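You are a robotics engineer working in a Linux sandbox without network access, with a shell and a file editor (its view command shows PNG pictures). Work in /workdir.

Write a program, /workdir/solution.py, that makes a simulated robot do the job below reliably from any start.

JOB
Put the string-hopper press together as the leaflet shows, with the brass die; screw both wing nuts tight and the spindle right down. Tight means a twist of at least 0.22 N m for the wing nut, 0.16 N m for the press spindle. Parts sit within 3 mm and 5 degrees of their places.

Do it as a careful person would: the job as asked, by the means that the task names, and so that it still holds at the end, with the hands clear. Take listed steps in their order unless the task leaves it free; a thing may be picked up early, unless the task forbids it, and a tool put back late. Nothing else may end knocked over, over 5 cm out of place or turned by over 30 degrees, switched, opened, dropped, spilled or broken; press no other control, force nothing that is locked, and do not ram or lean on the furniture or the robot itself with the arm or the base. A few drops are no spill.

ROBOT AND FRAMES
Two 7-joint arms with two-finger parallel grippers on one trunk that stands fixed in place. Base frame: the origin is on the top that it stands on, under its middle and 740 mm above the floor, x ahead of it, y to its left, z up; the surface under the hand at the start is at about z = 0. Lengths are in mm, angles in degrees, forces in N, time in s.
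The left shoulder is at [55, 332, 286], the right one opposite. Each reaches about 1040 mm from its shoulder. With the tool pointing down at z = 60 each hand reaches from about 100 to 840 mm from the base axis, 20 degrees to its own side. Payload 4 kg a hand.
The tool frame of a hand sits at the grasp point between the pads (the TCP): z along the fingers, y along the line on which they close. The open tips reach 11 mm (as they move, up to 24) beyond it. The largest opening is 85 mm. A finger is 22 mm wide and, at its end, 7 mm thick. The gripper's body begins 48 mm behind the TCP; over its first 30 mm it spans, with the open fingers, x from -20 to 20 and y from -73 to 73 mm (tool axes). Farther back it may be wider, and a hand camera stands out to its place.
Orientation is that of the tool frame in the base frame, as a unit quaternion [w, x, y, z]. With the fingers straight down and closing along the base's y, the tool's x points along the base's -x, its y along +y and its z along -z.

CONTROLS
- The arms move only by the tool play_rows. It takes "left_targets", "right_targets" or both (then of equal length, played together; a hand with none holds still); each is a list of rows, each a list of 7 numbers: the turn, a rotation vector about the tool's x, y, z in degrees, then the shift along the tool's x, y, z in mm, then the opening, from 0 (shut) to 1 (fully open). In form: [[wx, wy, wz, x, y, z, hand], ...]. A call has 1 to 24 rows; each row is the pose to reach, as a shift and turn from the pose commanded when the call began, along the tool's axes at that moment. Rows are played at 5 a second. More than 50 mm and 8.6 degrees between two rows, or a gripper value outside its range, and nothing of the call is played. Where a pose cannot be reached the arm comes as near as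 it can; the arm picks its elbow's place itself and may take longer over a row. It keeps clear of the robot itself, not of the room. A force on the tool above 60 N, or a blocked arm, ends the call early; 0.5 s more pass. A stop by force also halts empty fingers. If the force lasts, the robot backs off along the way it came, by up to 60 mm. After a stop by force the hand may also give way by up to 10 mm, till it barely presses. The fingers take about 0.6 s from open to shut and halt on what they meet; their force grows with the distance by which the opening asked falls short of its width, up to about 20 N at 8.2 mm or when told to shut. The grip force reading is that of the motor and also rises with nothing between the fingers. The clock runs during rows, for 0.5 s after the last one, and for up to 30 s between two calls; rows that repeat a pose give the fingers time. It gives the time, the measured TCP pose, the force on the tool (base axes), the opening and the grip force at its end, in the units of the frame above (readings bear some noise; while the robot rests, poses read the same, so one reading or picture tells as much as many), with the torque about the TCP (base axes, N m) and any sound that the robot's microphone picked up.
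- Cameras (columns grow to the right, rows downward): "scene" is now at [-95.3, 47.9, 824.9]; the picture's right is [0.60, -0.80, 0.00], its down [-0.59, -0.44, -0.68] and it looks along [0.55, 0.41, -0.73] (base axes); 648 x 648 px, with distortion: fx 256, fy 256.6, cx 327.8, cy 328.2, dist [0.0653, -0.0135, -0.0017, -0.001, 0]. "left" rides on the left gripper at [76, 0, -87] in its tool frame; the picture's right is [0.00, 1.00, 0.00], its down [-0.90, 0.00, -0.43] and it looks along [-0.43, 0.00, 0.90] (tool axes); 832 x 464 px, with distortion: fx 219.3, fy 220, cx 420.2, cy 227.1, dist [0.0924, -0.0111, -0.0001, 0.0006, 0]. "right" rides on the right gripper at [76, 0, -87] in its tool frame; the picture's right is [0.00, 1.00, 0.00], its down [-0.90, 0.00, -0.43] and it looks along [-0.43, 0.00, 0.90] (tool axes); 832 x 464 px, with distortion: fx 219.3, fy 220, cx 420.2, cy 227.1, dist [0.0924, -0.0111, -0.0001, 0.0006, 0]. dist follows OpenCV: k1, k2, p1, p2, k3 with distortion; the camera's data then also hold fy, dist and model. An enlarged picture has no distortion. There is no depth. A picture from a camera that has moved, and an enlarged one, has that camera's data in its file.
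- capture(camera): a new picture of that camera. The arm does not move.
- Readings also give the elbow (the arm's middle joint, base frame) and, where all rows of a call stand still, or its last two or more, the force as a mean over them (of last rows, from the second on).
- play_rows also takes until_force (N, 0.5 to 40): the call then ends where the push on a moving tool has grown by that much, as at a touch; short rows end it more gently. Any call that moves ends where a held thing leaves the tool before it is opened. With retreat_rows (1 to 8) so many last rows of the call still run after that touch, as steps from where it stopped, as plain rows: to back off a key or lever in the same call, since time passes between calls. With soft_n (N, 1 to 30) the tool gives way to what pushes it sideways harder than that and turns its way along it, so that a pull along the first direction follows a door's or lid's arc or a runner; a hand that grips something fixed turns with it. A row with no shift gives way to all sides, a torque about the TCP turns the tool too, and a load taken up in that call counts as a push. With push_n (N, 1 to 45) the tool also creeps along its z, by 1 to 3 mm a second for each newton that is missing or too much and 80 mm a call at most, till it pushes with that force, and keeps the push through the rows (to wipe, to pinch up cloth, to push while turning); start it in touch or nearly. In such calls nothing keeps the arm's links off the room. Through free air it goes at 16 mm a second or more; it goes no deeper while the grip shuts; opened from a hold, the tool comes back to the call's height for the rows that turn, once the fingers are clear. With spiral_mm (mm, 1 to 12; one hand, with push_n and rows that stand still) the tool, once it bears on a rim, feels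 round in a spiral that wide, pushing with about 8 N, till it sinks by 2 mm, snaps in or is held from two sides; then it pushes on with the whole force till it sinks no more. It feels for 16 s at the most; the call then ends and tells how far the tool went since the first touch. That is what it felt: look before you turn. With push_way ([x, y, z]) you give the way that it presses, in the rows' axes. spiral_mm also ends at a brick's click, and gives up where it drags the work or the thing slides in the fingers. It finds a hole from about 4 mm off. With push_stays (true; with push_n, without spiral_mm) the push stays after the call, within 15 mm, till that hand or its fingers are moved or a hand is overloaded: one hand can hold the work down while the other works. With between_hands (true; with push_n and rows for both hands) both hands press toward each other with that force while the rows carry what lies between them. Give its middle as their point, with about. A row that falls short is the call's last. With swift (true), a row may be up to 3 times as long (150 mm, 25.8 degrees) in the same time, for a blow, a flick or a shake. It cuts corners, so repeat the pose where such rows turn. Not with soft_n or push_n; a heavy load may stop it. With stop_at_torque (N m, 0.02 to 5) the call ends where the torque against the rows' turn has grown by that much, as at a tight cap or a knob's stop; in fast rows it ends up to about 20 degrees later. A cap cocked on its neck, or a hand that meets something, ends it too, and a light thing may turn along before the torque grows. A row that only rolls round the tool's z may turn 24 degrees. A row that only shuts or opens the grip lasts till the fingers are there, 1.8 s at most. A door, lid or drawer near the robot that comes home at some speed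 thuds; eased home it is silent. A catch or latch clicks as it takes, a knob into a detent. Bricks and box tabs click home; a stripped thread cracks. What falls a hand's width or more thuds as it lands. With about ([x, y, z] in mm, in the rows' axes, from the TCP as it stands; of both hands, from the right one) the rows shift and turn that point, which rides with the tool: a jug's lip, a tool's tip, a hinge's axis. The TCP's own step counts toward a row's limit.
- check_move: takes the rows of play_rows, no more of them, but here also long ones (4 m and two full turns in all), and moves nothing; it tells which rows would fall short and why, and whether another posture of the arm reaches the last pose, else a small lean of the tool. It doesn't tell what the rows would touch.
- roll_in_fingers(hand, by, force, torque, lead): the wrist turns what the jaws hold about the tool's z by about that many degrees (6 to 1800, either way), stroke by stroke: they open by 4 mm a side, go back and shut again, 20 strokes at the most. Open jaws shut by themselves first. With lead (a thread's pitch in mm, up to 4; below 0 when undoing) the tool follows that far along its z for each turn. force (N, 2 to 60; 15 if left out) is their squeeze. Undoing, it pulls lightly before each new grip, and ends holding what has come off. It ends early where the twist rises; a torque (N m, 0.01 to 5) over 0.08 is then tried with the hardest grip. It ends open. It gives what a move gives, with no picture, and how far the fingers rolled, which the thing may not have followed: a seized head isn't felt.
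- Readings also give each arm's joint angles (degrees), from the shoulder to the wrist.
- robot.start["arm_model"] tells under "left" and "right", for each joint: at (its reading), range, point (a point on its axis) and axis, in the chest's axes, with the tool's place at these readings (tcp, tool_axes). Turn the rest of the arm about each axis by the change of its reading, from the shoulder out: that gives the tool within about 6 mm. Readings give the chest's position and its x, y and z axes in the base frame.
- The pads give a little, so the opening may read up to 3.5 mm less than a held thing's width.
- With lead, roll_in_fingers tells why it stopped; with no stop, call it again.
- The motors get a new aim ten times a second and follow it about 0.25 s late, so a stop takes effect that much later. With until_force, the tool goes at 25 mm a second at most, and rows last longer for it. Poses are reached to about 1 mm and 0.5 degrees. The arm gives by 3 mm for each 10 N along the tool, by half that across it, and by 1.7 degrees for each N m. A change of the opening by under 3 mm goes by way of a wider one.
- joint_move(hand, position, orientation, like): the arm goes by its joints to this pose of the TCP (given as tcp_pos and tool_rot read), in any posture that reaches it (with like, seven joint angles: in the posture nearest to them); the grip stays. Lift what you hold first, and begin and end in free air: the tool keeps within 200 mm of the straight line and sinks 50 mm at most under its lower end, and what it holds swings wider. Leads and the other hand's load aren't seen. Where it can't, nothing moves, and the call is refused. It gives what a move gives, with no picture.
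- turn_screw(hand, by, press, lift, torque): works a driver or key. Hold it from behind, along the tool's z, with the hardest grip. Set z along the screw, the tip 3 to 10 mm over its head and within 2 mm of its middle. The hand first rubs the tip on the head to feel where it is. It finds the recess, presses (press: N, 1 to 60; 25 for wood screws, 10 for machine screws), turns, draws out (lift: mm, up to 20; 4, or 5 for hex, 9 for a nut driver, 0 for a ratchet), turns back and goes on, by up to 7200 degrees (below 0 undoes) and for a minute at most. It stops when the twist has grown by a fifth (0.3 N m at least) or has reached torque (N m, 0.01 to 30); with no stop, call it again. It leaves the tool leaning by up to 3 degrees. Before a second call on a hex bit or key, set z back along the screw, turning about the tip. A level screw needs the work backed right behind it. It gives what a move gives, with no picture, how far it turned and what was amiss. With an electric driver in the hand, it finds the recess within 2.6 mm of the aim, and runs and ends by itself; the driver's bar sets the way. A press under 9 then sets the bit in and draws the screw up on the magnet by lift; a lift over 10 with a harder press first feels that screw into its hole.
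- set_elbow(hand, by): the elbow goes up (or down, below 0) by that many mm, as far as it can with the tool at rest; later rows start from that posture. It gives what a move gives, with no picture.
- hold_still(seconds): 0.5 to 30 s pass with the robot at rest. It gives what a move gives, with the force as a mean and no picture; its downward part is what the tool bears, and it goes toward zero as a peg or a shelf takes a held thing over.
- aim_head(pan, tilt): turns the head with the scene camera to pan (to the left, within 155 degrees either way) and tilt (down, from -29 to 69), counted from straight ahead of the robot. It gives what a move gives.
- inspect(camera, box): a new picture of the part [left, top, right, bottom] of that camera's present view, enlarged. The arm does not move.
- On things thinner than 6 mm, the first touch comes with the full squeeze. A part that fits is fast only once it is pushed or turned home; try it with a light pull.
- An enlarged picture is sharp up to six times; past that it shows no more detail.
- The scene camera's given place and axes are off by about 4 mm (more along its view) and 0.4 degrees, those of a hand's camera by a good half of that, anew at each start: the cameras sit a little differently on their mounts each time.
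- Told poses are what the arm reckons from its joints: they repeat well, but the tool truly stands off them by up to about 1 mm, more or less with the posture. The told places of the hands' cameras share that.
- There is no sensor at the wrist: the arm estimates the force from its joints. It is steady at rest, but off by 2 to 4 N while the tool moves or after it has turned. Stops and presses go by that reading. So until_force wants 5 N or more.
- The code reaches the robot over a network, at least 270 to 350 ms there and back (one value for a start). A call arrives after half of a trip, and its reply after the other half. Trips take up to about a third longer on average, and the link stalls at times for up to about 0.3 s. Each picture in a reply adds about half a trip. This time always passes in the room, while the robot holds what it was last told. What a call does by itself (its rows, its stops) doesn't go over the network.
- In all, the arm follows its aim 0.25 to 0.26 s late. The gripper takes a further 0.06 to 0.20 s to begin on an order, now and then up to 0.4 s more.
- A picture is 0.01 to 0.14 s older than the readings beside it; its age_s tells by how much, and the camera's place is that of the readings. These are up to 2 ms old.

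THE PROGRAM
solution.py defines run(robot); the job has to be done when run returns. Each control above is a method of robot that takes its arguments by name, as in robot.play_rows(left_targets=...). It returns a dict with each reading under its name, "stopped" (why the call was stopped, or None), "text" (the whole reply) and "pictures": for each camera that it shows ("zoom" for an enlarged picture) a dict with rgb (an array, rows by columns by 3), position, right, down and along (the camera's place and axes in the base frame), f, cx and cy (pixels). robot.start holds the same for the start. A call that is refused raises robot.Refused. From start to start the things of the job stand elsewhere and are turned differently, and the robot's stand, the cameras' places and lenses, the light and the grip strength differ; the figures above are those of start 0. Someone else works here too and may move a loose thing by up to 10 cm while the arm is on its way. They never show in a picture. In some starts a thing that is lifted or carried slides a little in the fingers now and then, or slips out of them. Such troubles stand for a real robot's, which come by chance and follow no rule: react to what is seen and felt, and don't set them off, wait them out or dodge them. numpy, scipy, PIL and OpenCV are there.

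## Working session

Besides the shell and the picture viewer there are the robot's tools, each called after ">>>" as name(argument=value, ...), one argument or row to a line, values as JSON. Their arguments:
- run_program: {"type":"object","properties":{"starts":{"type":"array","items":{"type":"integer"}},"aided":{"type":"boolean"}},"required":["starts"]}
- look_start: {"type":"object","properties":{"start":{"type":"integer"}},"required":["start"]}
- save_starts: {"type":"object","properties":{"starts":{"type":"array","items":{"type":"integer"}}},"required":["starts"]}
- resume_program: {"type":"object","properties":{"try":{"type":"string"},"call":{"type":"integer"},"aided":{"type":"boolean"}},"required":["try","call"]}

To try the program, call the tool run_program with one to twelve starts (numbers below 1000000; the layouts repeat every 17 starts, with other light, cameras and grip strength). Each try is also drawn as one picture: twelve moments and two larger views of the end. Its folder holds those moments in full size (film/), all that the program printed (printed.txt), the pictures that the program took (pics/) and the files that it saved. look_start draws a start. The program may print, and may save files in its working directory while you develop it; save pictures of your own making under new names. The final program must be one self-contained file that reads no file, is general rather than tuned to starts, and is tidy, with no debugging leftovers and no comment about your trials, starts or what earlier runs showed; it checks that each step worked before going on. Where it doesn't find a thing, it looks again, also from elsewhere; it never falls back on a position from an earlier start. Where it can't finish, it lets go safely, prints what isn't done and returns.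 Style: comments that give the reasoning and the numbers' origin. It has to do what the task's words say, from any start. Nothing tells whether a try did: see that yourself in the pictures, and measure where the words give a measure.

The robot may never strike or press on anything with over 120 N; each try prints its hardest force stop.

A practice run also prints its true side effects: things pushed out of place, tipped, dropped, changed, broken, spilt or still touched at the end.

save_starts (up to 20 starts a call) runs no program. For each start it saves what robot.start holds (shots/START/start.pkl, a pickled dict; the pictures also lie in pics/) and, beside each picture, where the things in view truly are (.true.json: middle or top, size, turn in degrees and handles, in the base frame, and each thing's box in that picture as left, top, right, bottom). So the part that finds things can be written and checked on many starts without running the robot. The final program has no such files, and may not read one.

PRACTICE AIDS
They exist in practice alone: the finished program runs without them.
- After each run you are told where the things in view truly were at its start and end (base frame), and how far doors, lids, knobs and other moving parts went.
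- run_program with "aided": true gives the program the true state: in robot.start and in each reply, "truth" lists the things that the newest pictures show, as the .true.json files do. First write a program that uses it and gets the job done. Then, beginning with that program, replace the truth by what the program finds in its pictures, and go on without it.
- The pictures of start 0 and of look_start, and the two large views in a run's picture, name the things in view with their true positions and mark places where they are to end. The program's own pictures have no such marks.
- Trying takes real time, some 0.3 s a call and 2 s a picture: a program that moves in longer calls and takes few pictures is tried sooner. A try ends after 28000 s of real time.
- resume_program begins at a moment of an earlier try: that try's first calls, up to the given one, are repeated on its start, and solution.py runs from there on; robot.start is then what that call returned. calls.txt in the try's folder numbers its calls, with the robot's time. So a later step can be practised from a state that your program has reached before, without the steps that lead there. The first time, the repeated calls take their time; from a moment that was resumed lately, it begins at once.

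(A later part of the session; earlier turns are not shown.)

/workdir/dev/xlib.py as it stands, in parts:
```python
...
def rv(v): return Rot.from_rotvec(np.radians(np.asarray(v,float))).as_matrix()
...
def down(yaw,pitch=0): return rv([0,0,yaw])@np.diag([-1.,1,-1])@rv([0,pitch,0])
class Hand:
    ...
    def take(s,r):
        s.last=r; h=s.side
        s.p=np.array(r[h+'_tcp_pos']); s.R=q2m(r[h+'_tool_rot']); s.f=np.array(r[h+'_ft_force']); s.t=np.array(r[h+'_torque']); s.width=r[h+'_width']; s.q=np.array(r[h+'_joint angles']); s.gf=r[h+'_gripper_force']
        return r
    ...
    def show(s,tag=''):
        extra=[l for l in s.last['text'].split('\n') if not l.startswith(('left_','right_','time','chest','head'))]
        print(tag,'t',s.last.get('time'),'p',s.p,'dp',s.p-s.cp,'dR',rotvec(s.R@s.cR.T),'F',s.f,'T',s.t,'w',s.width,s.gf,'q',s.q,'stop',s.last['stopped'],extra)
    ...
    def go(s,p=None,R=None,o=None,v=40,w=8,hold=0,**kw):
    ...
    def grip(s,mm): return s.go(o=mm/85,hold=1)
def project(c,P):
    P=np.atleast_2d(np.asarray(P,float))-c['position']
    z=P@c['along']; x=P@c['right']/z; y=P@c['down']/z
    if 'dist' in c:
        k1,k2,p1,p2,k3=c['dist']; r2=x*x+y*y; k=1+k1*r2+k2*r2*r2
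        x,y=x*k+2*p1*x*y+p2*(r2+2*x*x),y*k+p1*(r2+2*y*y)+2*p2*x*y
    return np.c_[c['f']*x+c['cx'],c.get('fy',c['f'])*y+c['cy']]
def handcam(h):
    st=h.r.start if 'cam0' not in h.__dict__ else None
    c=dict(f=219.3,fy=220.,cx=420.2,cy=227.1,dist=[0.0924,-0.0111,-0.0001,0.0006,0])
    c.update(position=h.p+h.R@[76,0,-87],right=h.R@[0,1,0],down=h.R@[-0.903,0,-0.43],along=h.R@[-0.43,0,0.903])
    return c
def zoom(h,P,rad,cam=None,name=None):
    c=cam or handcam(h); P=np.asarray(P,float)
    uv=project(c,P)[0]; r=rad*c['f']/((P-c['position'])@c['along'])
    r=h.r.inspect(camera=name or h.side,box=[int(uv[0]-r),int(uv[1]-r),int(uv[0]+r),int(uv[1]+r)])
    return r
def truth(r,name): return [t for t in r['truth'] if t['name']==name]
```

View /workdir/pics/m1.png

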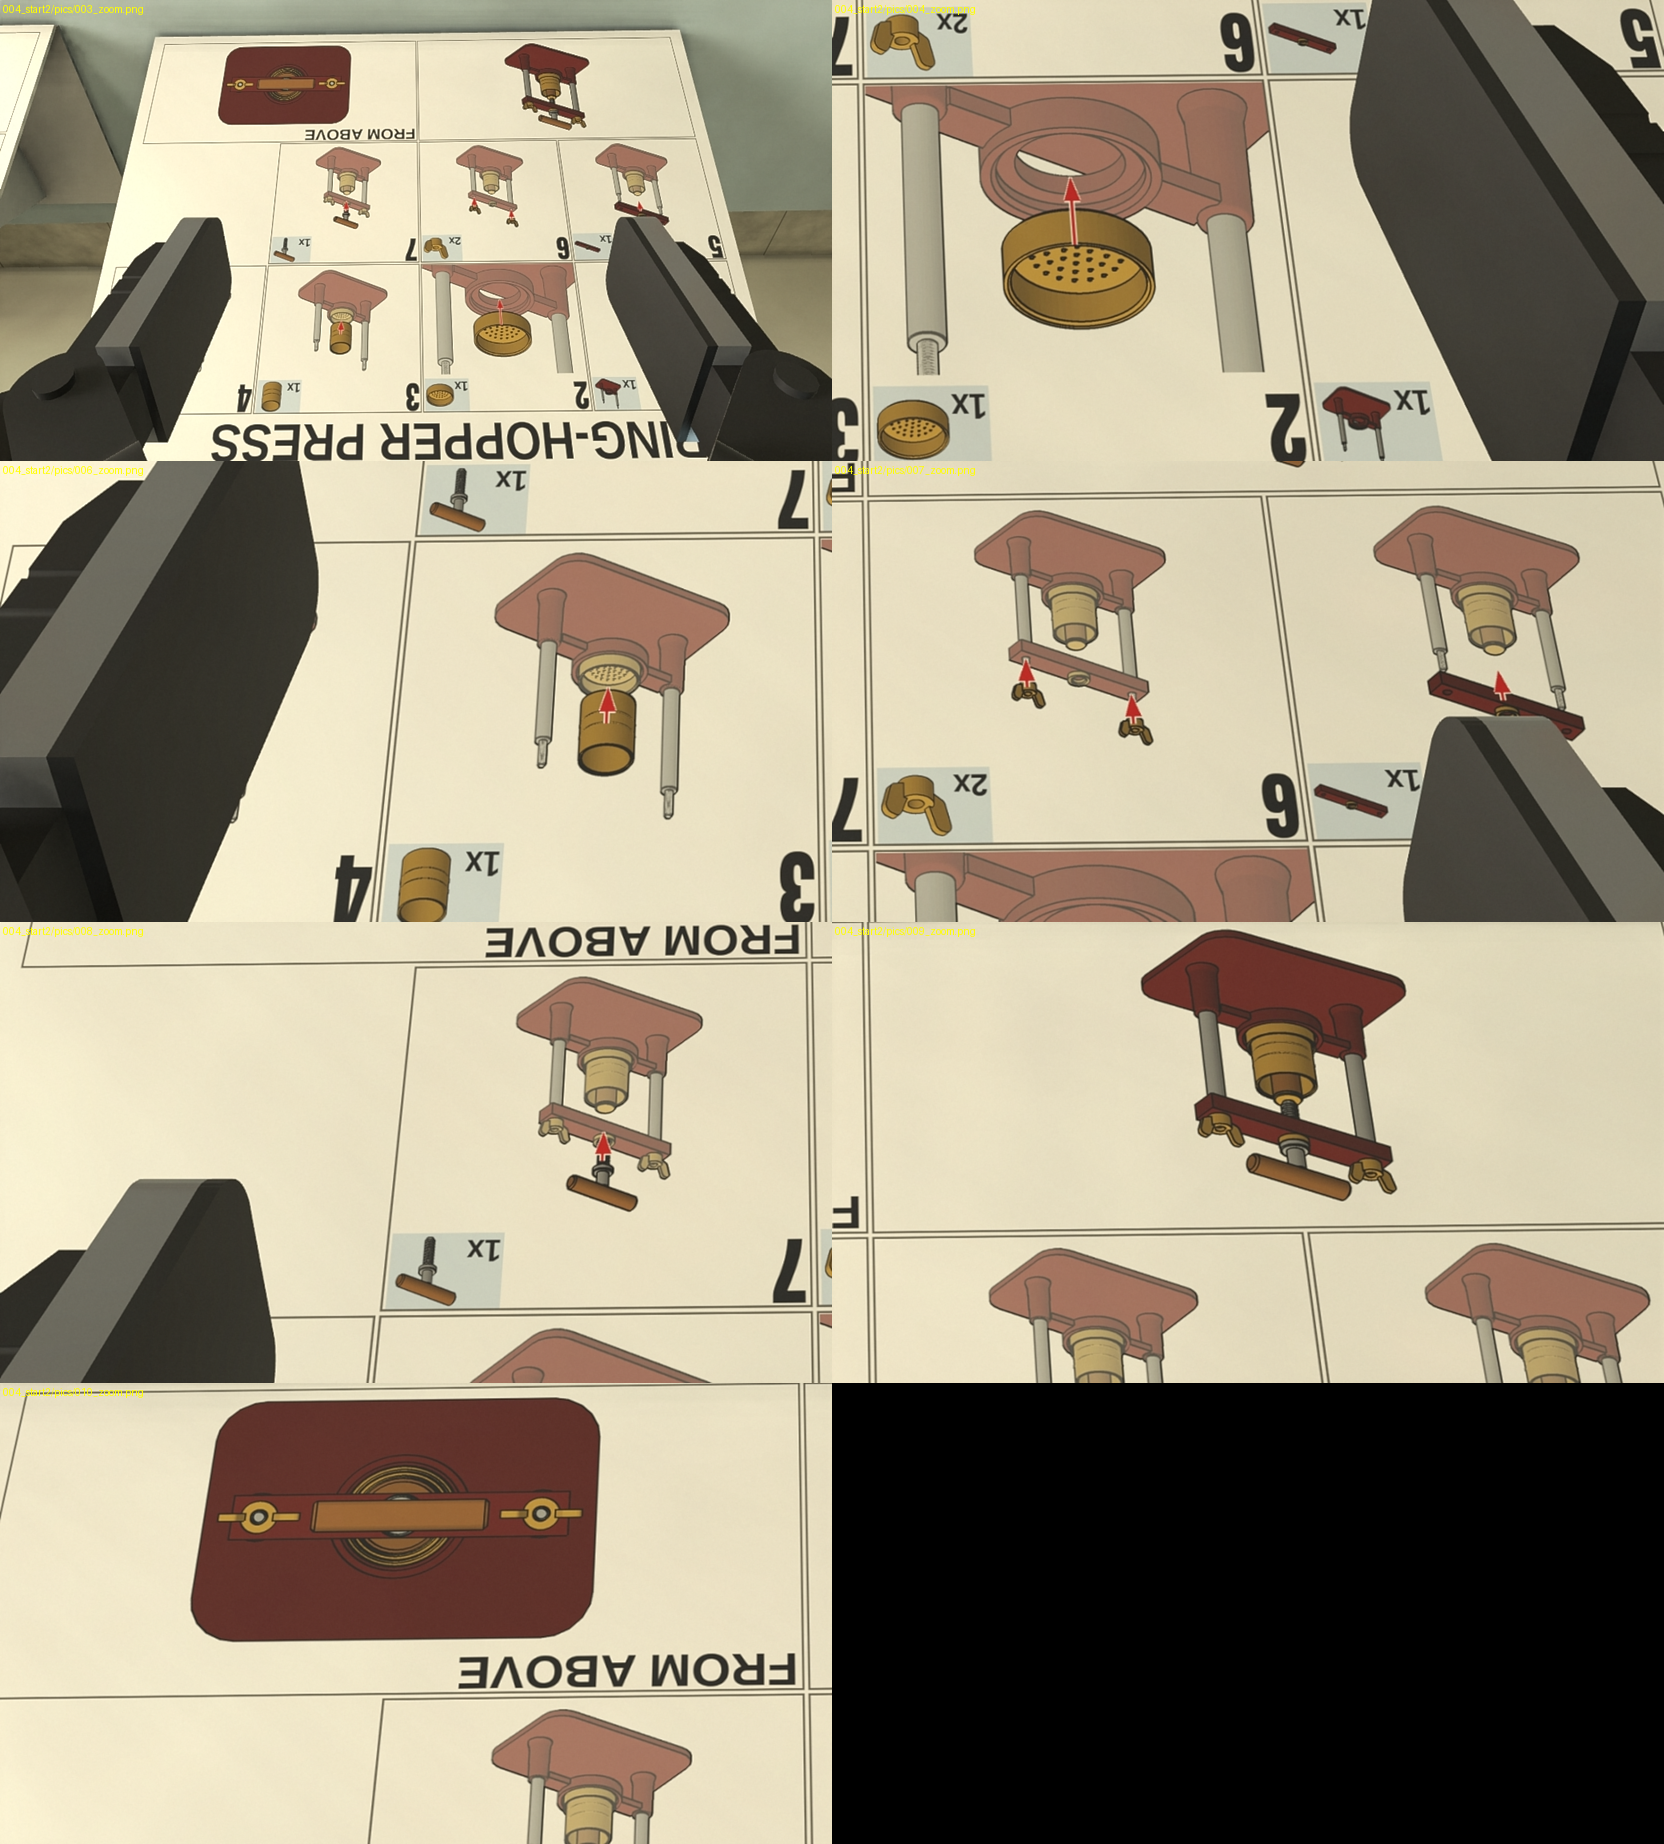

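View /workdir/pics/m2.png

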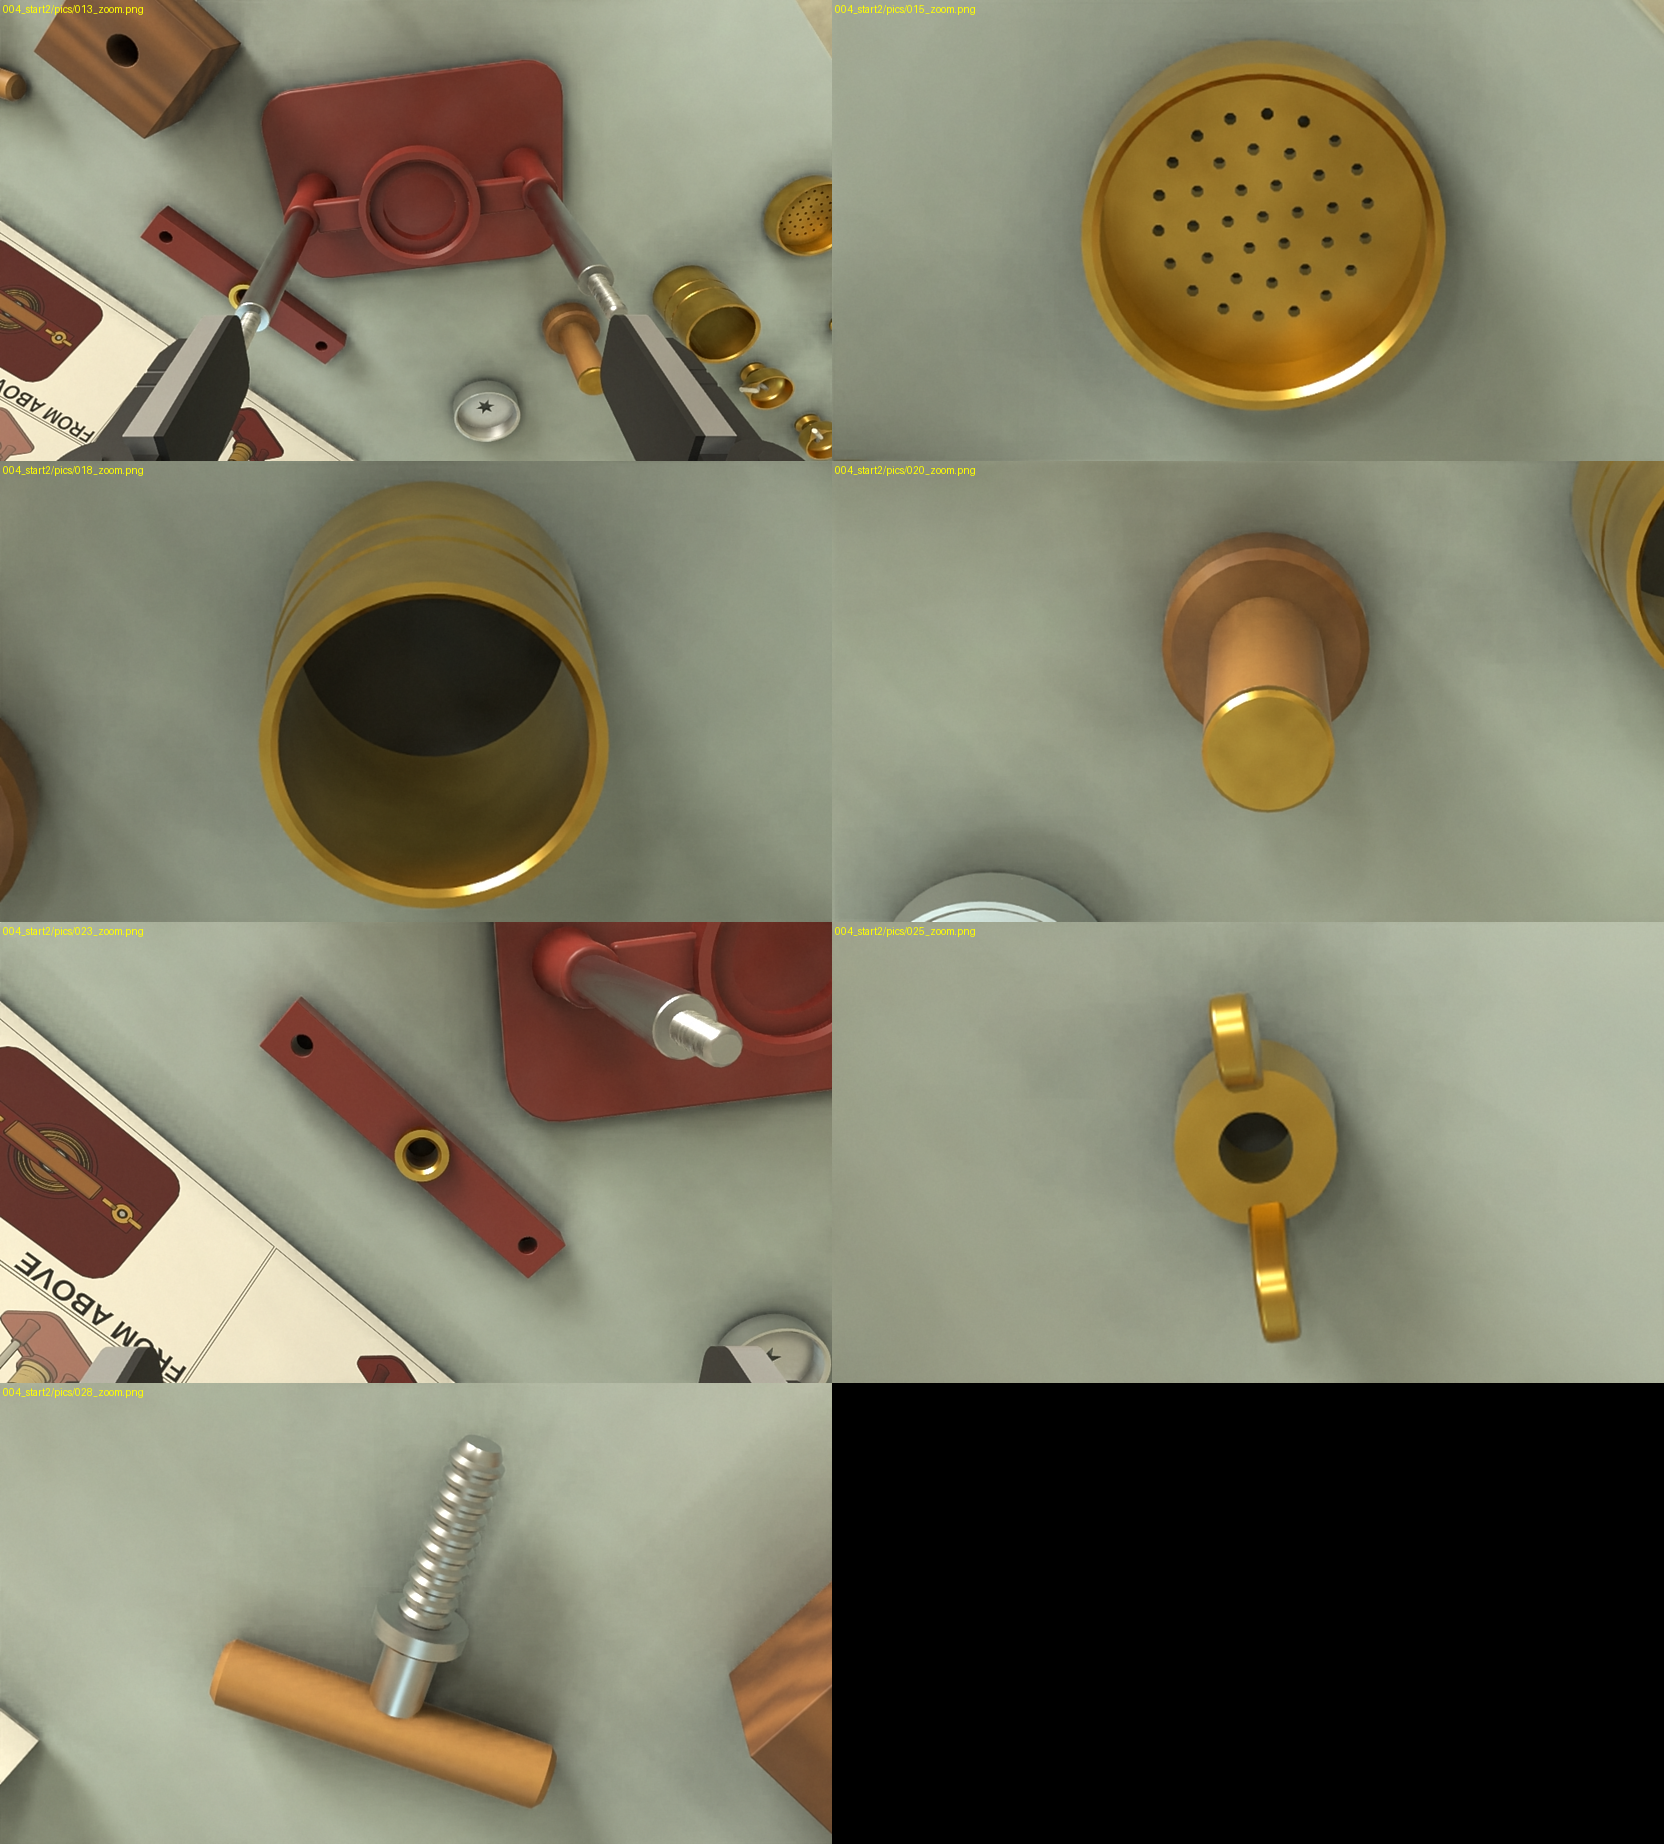

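```bash
cd /workdir/dev && cat >> xlib.py <<'E'
LOG=[]
def keep(h,r,tag):
    c=dict(list(r['pictures'].values())[0]); c.update(tag=tag,p=h.p.copy(),R=h.R.copy(),q=h.q.copy(),width=h.width,side=h.side,truth=r.get('truth'))
    LOG.append(c); return c
def dump(): pickle.dump(LOG,open('log.pkl','wb'))
E
cat > x2.py <<'E'
def run(robot):
    L=Hand(robot,'left'); R=Hand(robot,'right')
    T=robot.start
    S=np.array(truth(T,'press stand')[0]['centre']); yaw=truth(T,'press stand')[0]['yaw']
    u=rv([0,0,yaw])[:,0]
    R.go([420,-100,380])
    L.go([S[0],S[1],330],down(0))
    for y in [0,-75,-150,-225,-300]:
        L.go(R=down(y),w=20,hold=1); L.show('roll')
        keep(L,zoom(L,[S[0],S[1],65],48),'ring')
        for sg in (1,-1): keep(L,zoom(L,[S[0],S[1],185]+sg*70*u,24),'stud')
    keep(L,robot.inspect(camera='left',box=[290,230,550,370]),'fingers')
    keep(L,robot.inspect(camera='left',box=[290,240,380,350]),'fingers')
    L.grip(40); L.go(hold=3); L.show('g40')
    keep(L,robot.inspect(camera='left',box=[290,210,550,350]),'fingers')
    L.grip(0); L.go(hold=3); L.show('g0')
    keep(L,robot.inspect(camera='left',box=[290,210,550,350]),'fingers')
    L.go(R=down(-90),w=20,o=1)
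    # fine steps
    for d in [[.5,0,0]]*4+[[-.5,0,0]]*4+[[0,.5,0]]*3+[[0,0,-.5]]*3+[[0,0,0]]*2:
        L.go(L.cp+d); L.show('step')
    L.take(robot.hold_still(seconds=2)); L.show('still')
    # gripper seen by other hand
    L.go([400,250,380],down(0))
    R.go([400,-20,500],down(90,-64.5)); R.show('R')
    for y,o in [(0,1),(-90,1),(-180,1),(-270,1),(-270,.68),(-270,.25)]:
        L.go(R=down(y),w=20,o=o,hold=3)
        c=keep(L,zoom(R,L.p+[0,0,90],125),'gripper')
    print(robot.check_move(left_targets=[[0,0,0,*(L.cR.T@(np.array([140,420,10])-L.cp)),1]]))
    dump()
E
cat xlib.py x2.py > ../solution.py
```

```text
(no output)
```

>>> run_program(
  starts=[2],
  aided=true,
)

```text
start 2: the program ran to its end; ended at 74 s after 63 calls; force stops 0; side effects: none; picture: runs/005_start2/film.png
truly, at the start (base frame, mm): press stand middle [407.0, 489.0, 97.0], turned -83.0 degrees; brass die middle [438.0, 776.0, 8.0], turned 157.0 degrees; press barrel middle [509.0, 703.0, 28.0], turned 13.0 degrees; wooden piston middle [538.0, 612.0, 36.0], turned -102.0 degrees; press bridge middle [498.0, 356.0, 11.0], turned 47.0 degrees; wing nut middle [192.0, 515.0, 12.0], turned 9.0 degrees; wing nut middle [241.0, 436.0, 12.0], turned 157.0 degrees; press spindle middle [295.0, 198.0, 13.0], turned 69.0 degrees; leaflet middle [252.0, -124.0, 133.0], turned -135.0 degrees; leaflet middle [615.0, 216.0, 133.0], turned -136.0 degrees; brown mailer left lid wing middle [184.0, 137.0, 2.0], turned to 0.0 degrees (shut 90.0, open 0.0); brown mailer tuck flap middle [166.0, 4.0, 2.0], turned to -0.0 degrees (shut 90.0, open 0.0); spindle holder middle [318.0, 325.0, 26.0], turned -135.0 degrees; brown mailer lid middle [108.0, 62.0, 2.0],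 turned to -0.0 degrees (shut 90.0, open 0.0); brown mailer left back ear middle [129.0, 206.0, 2.0], turned to 0.0 degrees (shut 90.0, open 0.0); star die middle [626.0, 548.0, 8.0], turned 45.0 degrees
truly, at the end (base frame, mm): press stand middle [407.0, 489.0, 97.0], turned -83.0 degrees; brass die middle [438.0, 776.0, 8.0], turned 157.0 degrees; press barrel middle [509.0, 703.0, 28.0], turned 13.0 degrees; wooden piston middle [538.0, 612.0, 36.0], turned -102.0 degrees; press bridge middle [498.0, 356.0, 11.0], turned 47.0 degrees; wing nut middle [192.0, 515.0, 12.0], turned 9.0 degrees; wing nut middle [241.0, 436.0, 12.0], turned 157.0 degrees; press spindle middle [295.0, 198.0, 13.0], turned 69.0 degrees; leaflet middle [615.0, 216.0, 133.0], turned -136.0 degrees; star die middle [626.0, 548.0, 8.0], turned 45.0 degrees; spindle holder middle [318.0, 325.0, 26.0], turned -135.0 degrees
truly, parts that move: brown mailer left lid wing turns from 90 (shut) to 0 (open) degrees: 0 at the start, 0 to 0 on the way, 0 at the end; brown mailer tuck flap turns from 90 (shut) to 0 (open) degrees: -0 at the start, -0 to -0 on the way, -0 at the end; brown mailer lid turns from 90 (shut) to 0 (open) degrees: -0 at the start, -0 to -0 on the way, -0 at the end; brown mailer left back ear turns from 90 (shut) to 0 (open) degrees: 0 at the start, 0 to 0 on the way, 0 at the end
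9.5 328.9] dp [-1.  -1.   0.4] dR [-0.08 -0.42 54.11] F [-1.   0.  -0.3] T [ 0.08 -0.13  0.04] w 85.1 0.1 q [ -65.6   62.3 -122.2   90.4   58.3  117.7  174.9] stop None []
R t 60.7 p [399.8 -19.8 500.5] dp [-0.2  0.2  0.5] dR [ 0.21 -0.11  0.03] F [ 1.6  0.  -1. ] T [-0.3   0.    0.11] w 85.1 0.1 q [ -22.8   75.5 -144.2   97.6   64.5   73.8  175.4] stop None ["right joints allow a turn about the tool's z of: [360.0, 0.0]"]
{'stopped': None, 'text': 'left hand would fall short: row 1 (row 1: joint 6, 7 at its end (1 is at the shoulder); short by 447.0 mm and 0.0 degrees; no clear posture reaches the last pose from here; it does with the tool turned by [9.0, -29.0, 0.0] degrees about the base axes)', 'left hand would fall short': 'row 1 (row 1: joint 6, 7 at its end (1 is at the shoulder); short by 447.0 mm and 0.0 degrees; no clear posture reaches the last pose from here; it does with the tool turned by [9.0, -29.0, 0.0] degrees about the base axes)', 'truth': [{'name': 'press stand', 'centre': [407.0, 489.0, 97.0], 'size': [200.0, 140.0, 194.0], 'yaw': -83.0, 'tilt': 0, 'foot_top_z': [0.0, 194.0]}, {'name': 'brass die', 'centre': [438.0, 776.0, 8.0], 'size': [58.0, 58.0, 16.0], 'yaw': 157.0, 'tilt': 0, 'foot_top_z': [0.0, 16.0]}, {'name': 'press barrel', 'centre': [509.0, 703.0, 28.0], 'size': [51.0, 51.0, 56.0], 'yaw': 13.0, 'tilt': 0, 'foot_top_z': [0.0, 56.0]}, {'name': 'wooden piston', 'centre': [538.0, 612.0, 36.0], 'size': [44.0, 44.0, 72.0], 'yaw': -102.0, 'tilt': 0, 'foot_top_z': [0.0, 72.0]}, {'name': 'press bridge', 'centre': [498.0, 356.0, 11.0], 'size': [172.0, 26.0, 22.0], 'yaw': 47.0, 'tilt': 0, 'foot_top_z': [0.0, 22.0]}, {'name': 'wing nut', 'centre': [192.0, 515.0, 12.0], 'size': [42.0, 19.0, 25.0], 'yaw': 9.0, 'tilt': 0, 'foot_top_z': [0.0, 25.0]}, {'name':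 'wing nut', 'centre': [241.0, 436.0, 12.0], 'size': [42.0, 19.0, 25.0], 'yaw': 157.0, 'tilt': 0, 'foot_top_z': [0.0, 25.0]}, {'name': 'press spindle', 'centre': [295.0, 198.0, 13.0], 'size': [90.0, 24.0, 90.0], 'yaw': 69.0, 'tilt': 96, 'foot_top_z': [-4.0, 30.0]}, {'name': 'leaflet', 'centre': [615.0, 216.0, 133.0], 'size': [420.0, 193.0, 265.0], 'yaw': -136.0, 'tilt': 0, 'foot_top_z': [0.0, 265.0]}, {'name': 'star die', 'centre': [626.0, 548.0, 8.0], 'size': [58.0, 58.0, 16.0], 'yaw': 45.0, 'tilt': 0, 'foot_top_z': [0.0, 16.0]}, {'name': 'spindle holder', 'centre': [318.0, 325.0, 26.0], 'size': [70.0, 70.0, 52.0], 'yaw': -135.0, 'tilt': 0, 'foot_top_z': [0.0, 52.0]}], 'pictures': {}}
```

```bash
cd /workdir && cut -c1-260 runs/005_start2/printed.txt | head -24; ls runs/005_start2; cat > dev/logm.py <<'E'
import pickle,sys,numpy as np
from PIL import Image,ImageDraw
def sheet(ims,out,cols=3,w=None,labels=None):
    ims=[Image.fromarray(i) for i in ims]
    w=w or min(832,1980//cols)
    ims=[i.resize((w,int(i.height*w/i.width)),Image.LANCZOS) if i.width!=w else i for i in ims]
    h=max(i.height for i in ims)
    W=Image.new('RGB',(w*cols,h*((len(ims)+cols-1)//cols)))
    for k,i in enumerate(ims):
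        if labels: ImageDraw.Draw(i).text((3,3),str(labels[k]),fill=(255,255,0))
        W.paste(i,(w*(k%cols),h*(k//cols)))
    W.save(out)
if __name__=='__main__':
    L=pickle.load(open(sys.argv[1]+'/log.pkl','rb'))
    a=sys.argv[2].split('x')
    idx=eval(sys.argv[3]) if len(sys.argv)>3 else range(len(L))
    sheet([L[i]['rgb'] for i in idx],'/workdir/pics/m.png',int(a[0]),int(a[1]) if len(a)>1 else None,[f"{i} {L[i]['tag']}" for i in idx])
E
python3 dev/logm.py runs/005_start2 3 "[0,1,2,15,16,18,19,20,21,22,23,24]"
```

```text
roll t 4.3 p [407.3 489.2 330.5] dp [0.3 0.2 0.5] dR [-0.11 -0.11  0.11] F [-0.3  0.7 -0.7] T [-0.08 -0.16  0.07] w 85.1 0.1 q [  -2.3   10.2   27.6   91.8   -4.9   79.1 -149.7] stop None ["left joints allow a turn about the tool's z of: [330.0, -30.0]"]
roll t 7.9 p [407.1 489.3 330.3] dp [0.1 0.3 0.3] dR [0.07 0.09 0.11] F [ 0.4  0.9 -2.8] T [ 0.01  0.07 -0.1 ] w 85.1 0.0 q [-44.7  11.6 -24.7  90.3   5.   79.2 -85.6] stop None ["left joints allow a turn about the tool's z of: [320.0, -90.0]"]
roll t 11.3 p [406.8 488.9 330.5] dp [-0.2 -0.1  0.5] dR [-0.08 -0.14  0.13] F [ 0.6  0.6 -2.6] T [0.1  0.12 0.  ] w 85.1 0.1 q [-75.4  24.4 -74.2  89.7  23.5  83.6 -30.1] stop None ["left joints allow a turn about the tool's z of: [240.0, -160.0]"]
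roll t 14.7 p [406.6 488.6 330.1] dp [-0.4 -0.4  0.1] dR [-0.13 -0.32 -0.03] F [ 1.8  0.6 -2.2] T [ 0.06  0.2  -0.15] w 85.1 0.0 q [-76.7  40.1 -96.5  89.8  39.9  94.   26.9] stop None ["left joints allow a turn about the tool's z of: [170.0, -240.0]"]
roll t 18.1 p [406.9 488.8 330.2] dp [-0.1 -0.2  0.2] dR [-0.14 -0.21 -0.16] F [ 1.   1.2 -1.7] T [-0.13  0.2  -0.03] w 85.1 0.0 q [ -69.7   56.  -114.5   89.8   53.5  110.    85.7] stop None ["left joints allow a turn about the tool's z of: [90.0, -310.0]"]
g40 t 23.8 p [406.9 488.9 330.3] dp [-0.1 -0.1  0.3] dR [-0.04 -0.16  0.  ] F [ 1.4  0.3 -1.5] T [-0.06  0.18 -0.06] w 39.5 0.0 q [ -69.7   55.9 -114.5   89.8   53.4  110.    85.6] stop None ["left joints allow a turn about the tool's z of: [90.0, -310.0]"]
g0 t 27.5 p [406.9 488.9 330.3] dp [-0.1 -0.1  0.3] dR [-0.04 -0.16  0.  ] F [ 1.   0.2 -1.5] T [ 0.1   0.13 -0.07] w 0.0 18.6 q [ -69.7   55.9 -114.5   89.8   53.4  110.    85.6] stop None ["left joints allow a turn about the tool's z of: [90.0, -310.0]"]
step t 31.6 p [406.7 488.6 330.3] dp [-0.8 -0.4  0.3] dR [-0.17  0.17 54.11] F [ 0.1  0.5 -0.1] T [-0.11  0.07  0.15] w 85.1 0.0 q [ -65.2   62.2 -122.    89.7   58.   118.   175. ] stop None ["left joints allow a turn about the tool's z of: [0.0, -360.0]"]
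step t 32.5 p [406.4 488.9 329.3] dp [-1.6 -0.1 -0.7] dR [-0.17  0.17 54.11] F [-0.8  0.4  0. ] T [-0.13  0.    0.17] w 85.1 0.0 q [ -65.2   62.3 -122.    89.9   58.1  117.9  175. ] stop None ["left joints allow a turn about the tool's z of: [0.0, -360.0]"]
step t 33.5 p [407.5 489.3 329.1] dp [-1.   0.3 -0.9] dR [-0.17  0.17 54.11] F [-1.8  0.5  0.9] T [-0.1  -0.16  0.09] w 85.1 0.0 q [ -65.2   62.3 -121.9   89.7   58.2  118.   175.1] stop None ["left joints allow a turn about the tool's z of: [0.0, -360.0]"]
step t 35.3 p [407.4 489.4 329.1] dp [-1.6  0.4 -0.9] dR [-0.08 -0.42 54.25] F [-1.5 -0.3 -0.4] T [ 0.01 -0.12  0.14] w 85.1 0.0 q [ -65.4   62.3 -122.1   90.2   58.4  117.7  174.9] stop None ["left joints allow a turn about the tool's z of: [0.0, -360.0]"]
step t 36.3 p [407.3 489.3 329. ] dp [-1.2  0.3 -1. ] dR [-0.08 -0.42 54.11] F [-1.9  0.3 -0.1] T [-0.07 -0.24  0.13] w 85.1 0.2 q [ -65.4   62.3 -122.1   90.2   58.4  117.7  174.9] stop None ["left joints allow a turn about the tool's z of: [0.0, -360.0]"]
step t 37.3 p [407.4 489.1 330. ] dp [-0.6  0.1  0. ] dR [-0.08 -0.42 54.11] F [-2.2  0.7  0.7] T [-0.16 -0.26  0.12] w 85.1 0.1 q [ -65.4   62.2 -122.1   90.    58.4  117.8  175. ] stop None ["left joints allow a turn about the tool's z of: [0.0, -360.0]"]
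step t 38.3 p [407.4 489.1 330. ] dp [-0.1  0.1  0. ] dR [-0.08 -0.42 54.11] F [-1.8  0.6  0.3] T [-0.13 -0.17  0.08] w 85.1 0.0 q [ -65.4   62.2 -122.1   90.    58.4  117.8  175. ] stop None ["left joints allow a turn about the tool's z of: [0.0, -360.0]"]
step t 39.2 p [406.4 488.7 330.2] dp [-0.6 -0.3  0.2] dR [-0.08 -0.42 54.11] F [-3.   1.4  0.1] T [-0.18 -0.36  0.07] w 85.1 0.1 q [ -65.4   62.1 -122.2   90.2   58.2  117.7  174.9] stop None ["left joints allow a turn about the tool's z of: [0.0, -360.0]"]
step t 40.2 p [406.4 488.7 330.2] dp [-0.6 -0.8  0.2] dR [-0.08 -0.42 54.11] F [-2.8  1.9  0.2] T [-0.31 -0.31  0.16] w 85.1 0.0 q [ -65.4   62.1 -122.2   90.2   58.2  117.7  174.9] stop None ["left joints allow a turn about the tool's z of: [0.0, -360.0]"]
step t 41.2 p [406.1 489.6 329.9] dp [-0.9 -0.4 -0.1] dR [-0.08 -0.42 54.11] F [-1.4  0.8 -0.6] T [-0.01 -0.17  0.13] w 85.1 0.0 q [ -65.6   62.2 -122.3   90.2   58.2  117.8  175. ] stop None ["left joints allow a turn about the tool's z of: [0.0, -360.0]"]
step t 42.2 p [406.1 489.5 329.9] dp [-0.9 -1.  -0.1] dR [-0.08 -0.42 54.11] F [-0.7  0.8 -0.5] T [-0.02 -0.03  0.13] w 85.1 0.0 q [ -65.6   62.2 -122.2   90.2   58.2  117.8  175. ] stop None ["left joints allow a turn about the tool's z of: [0.0, -360.0]"]
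step t 43.2 p [406.1 489.5 329.9] dp [-0.9 -1.   0.4] dR [-0.08 -0.42 54.11] F [-0.9  0.8 -0.3] T [-0.05 -0.1   0.1 ] w 85.1 0.1 q [ -65.6   62.2 -122.2   90.2   58.2  117.8  175. ] stop None ["left joints allow a turn about the tool's z of: [0.0, -360.0]"]
step t 44.2 p [406.  489.6 328.8] dp [-1.  -0.9 -0.2] dR [-0.08 -0.42 54.11] F [-1.2  0.2 -0.3] T [-0.01 -0.12  0.07] w 85.1 0.0 q [ -65.6   62.3 -122.2   90.4   58.3  117.7  174.9] stop None ["left joints allow a turn about the tool's z of: [0.0, -360.0]"]
step t 45.2 p [406.  489.5 328.9] dp [-1.  -1.   0.4] dR [-0.08 -0.42 54.11] F [-1.5 -0.4  0.1] T [ 0.08 -0.16  0.11] w 85.1 0.0 q [ -65.6   62.3 -122.2   90.4   58.3  117.7  174.9] stop None ["left joints allow a turn about the tool's z of: [0.0, -360.0]"]
step t 46.2 p [406.  489.5 328.9] dp [-1.  -1.   0.4] dR [-0.08 -0.42 54.11] F [-1.  -0.5  0. ] T [ 0.08 -0.17  0.06] w 85.1 0.0 q [ -65.6   62.3 -122.2   90.4   58.3  117.7  174.9] stop None ["left joints allow a turn about the tool's z of: [0.0, -360.0]"]
step t 47.2 p [406.  489.5 328.9] dp [-1.  -1.   0.4] dR [-0.08 -0.42 54.11] F [-0.6 -0.3  0.1] T [ 0.06 -0.1   0.03] w 85.1 0.1 q [ -65.6   62.3 -122.2   90.4   58.3  117.7  174.9] stop None ["left joints allow a turn about the tool's z of: [0.0, -360.0]"]
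still t 50.0 p [406.  489.5 328.9] dp [-1.  -1.   0.4] dR [-0.08 -0.42 54.11] F [-1.   0.  -0.3] T [ 0.08 -0.13  0.04] w 85.1 0.1 q [ -65.6   62.3 -122.2   90.4   58.3  117.7  174.9] stop None []
calls.txt
film
film.png
log.pkl
pics
printed.txt
solution.py
```

View /workdir/pics/m.png

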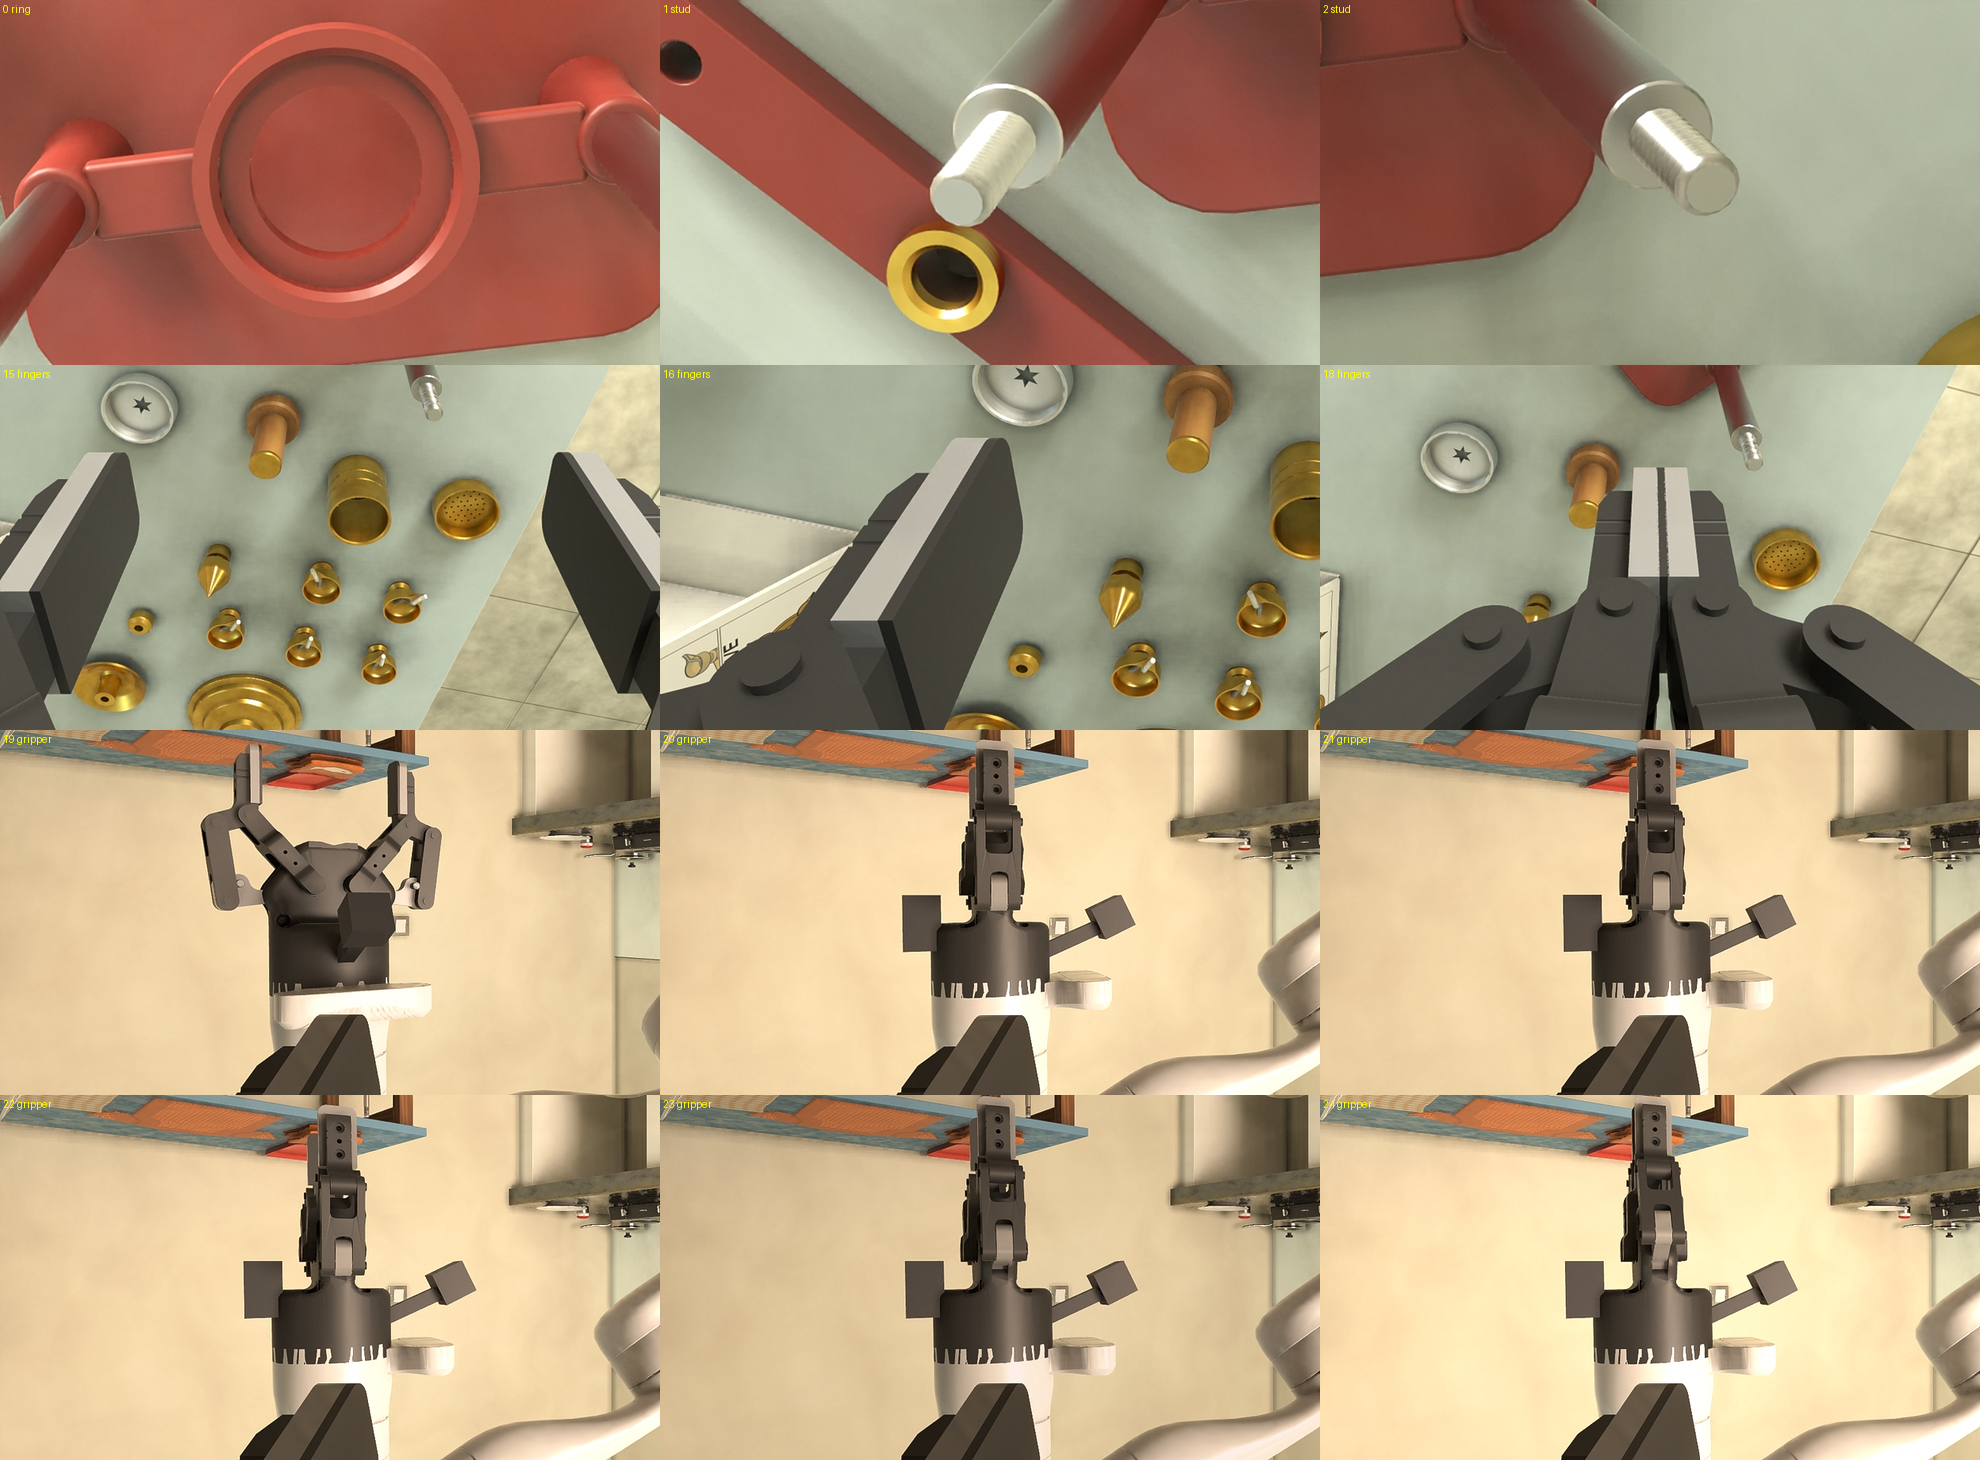

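```bash
cd /workdir/dev && cat > x3.py <<'E'
def run(robot):
    L=Hand(robot,'left'); R=Hand(robot,'right')
    T=robot.start
    S=np.array(truth(T,'press stand')[0]['centre']); yaw=truth(T,'press stand')[0]['yaw']
    u=rv([0,0,yaw])[:,0]
    R.go([420,-200,380])
    tg=[('ring',[S[0],S[1],55],55),('stand',[S[0],S[1],30],105),('stud0',[S[0],S[1],182]+70*u,24),('stud1',[S[0],S[1],182]-70*u,24)]
    for name in ['brass die','press barrel','wooden piston','press bridge','wing nut','press spindle','spindle holder']:
        t=truth(T,name)[0]; tg.append((name,t['centre'],max(t['size'])*(.5 if 'bridge' in name else .7)))
    for p,y in [([420,640,240],0),([560,600,240],-80),([480,430,240],-170),([380,300,240],-250),([290,520,240],-100),([300,620,240],0),([380,760,240],-60),([370,230,240],-20)]:
        L.go(p,down(y),hold=1,v=30); L.show('st')
        for n,P,r in tg:
            c=handcam(L); uv=project(c,P)[0]
            if (np.array(P)-c['position'])@c['along']>60 and 60<uv[0]<770 and 25<uv[1]<340 and (uv[1]<245 or abs(uv[0]-420)<55 or (abs(uv[0]-420)>150 and uv[1]<310)) and np.linalg.norm(P-c['position'])<520:
                keep(L,zoom(L,P,r),n)
        keep(L,robot.inspect(camera='left',box=[265,230,575,370]),'fingers')
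    dump()
E
cat xlib.py x3.py > ../solution.py
```

```text
(no output)
```

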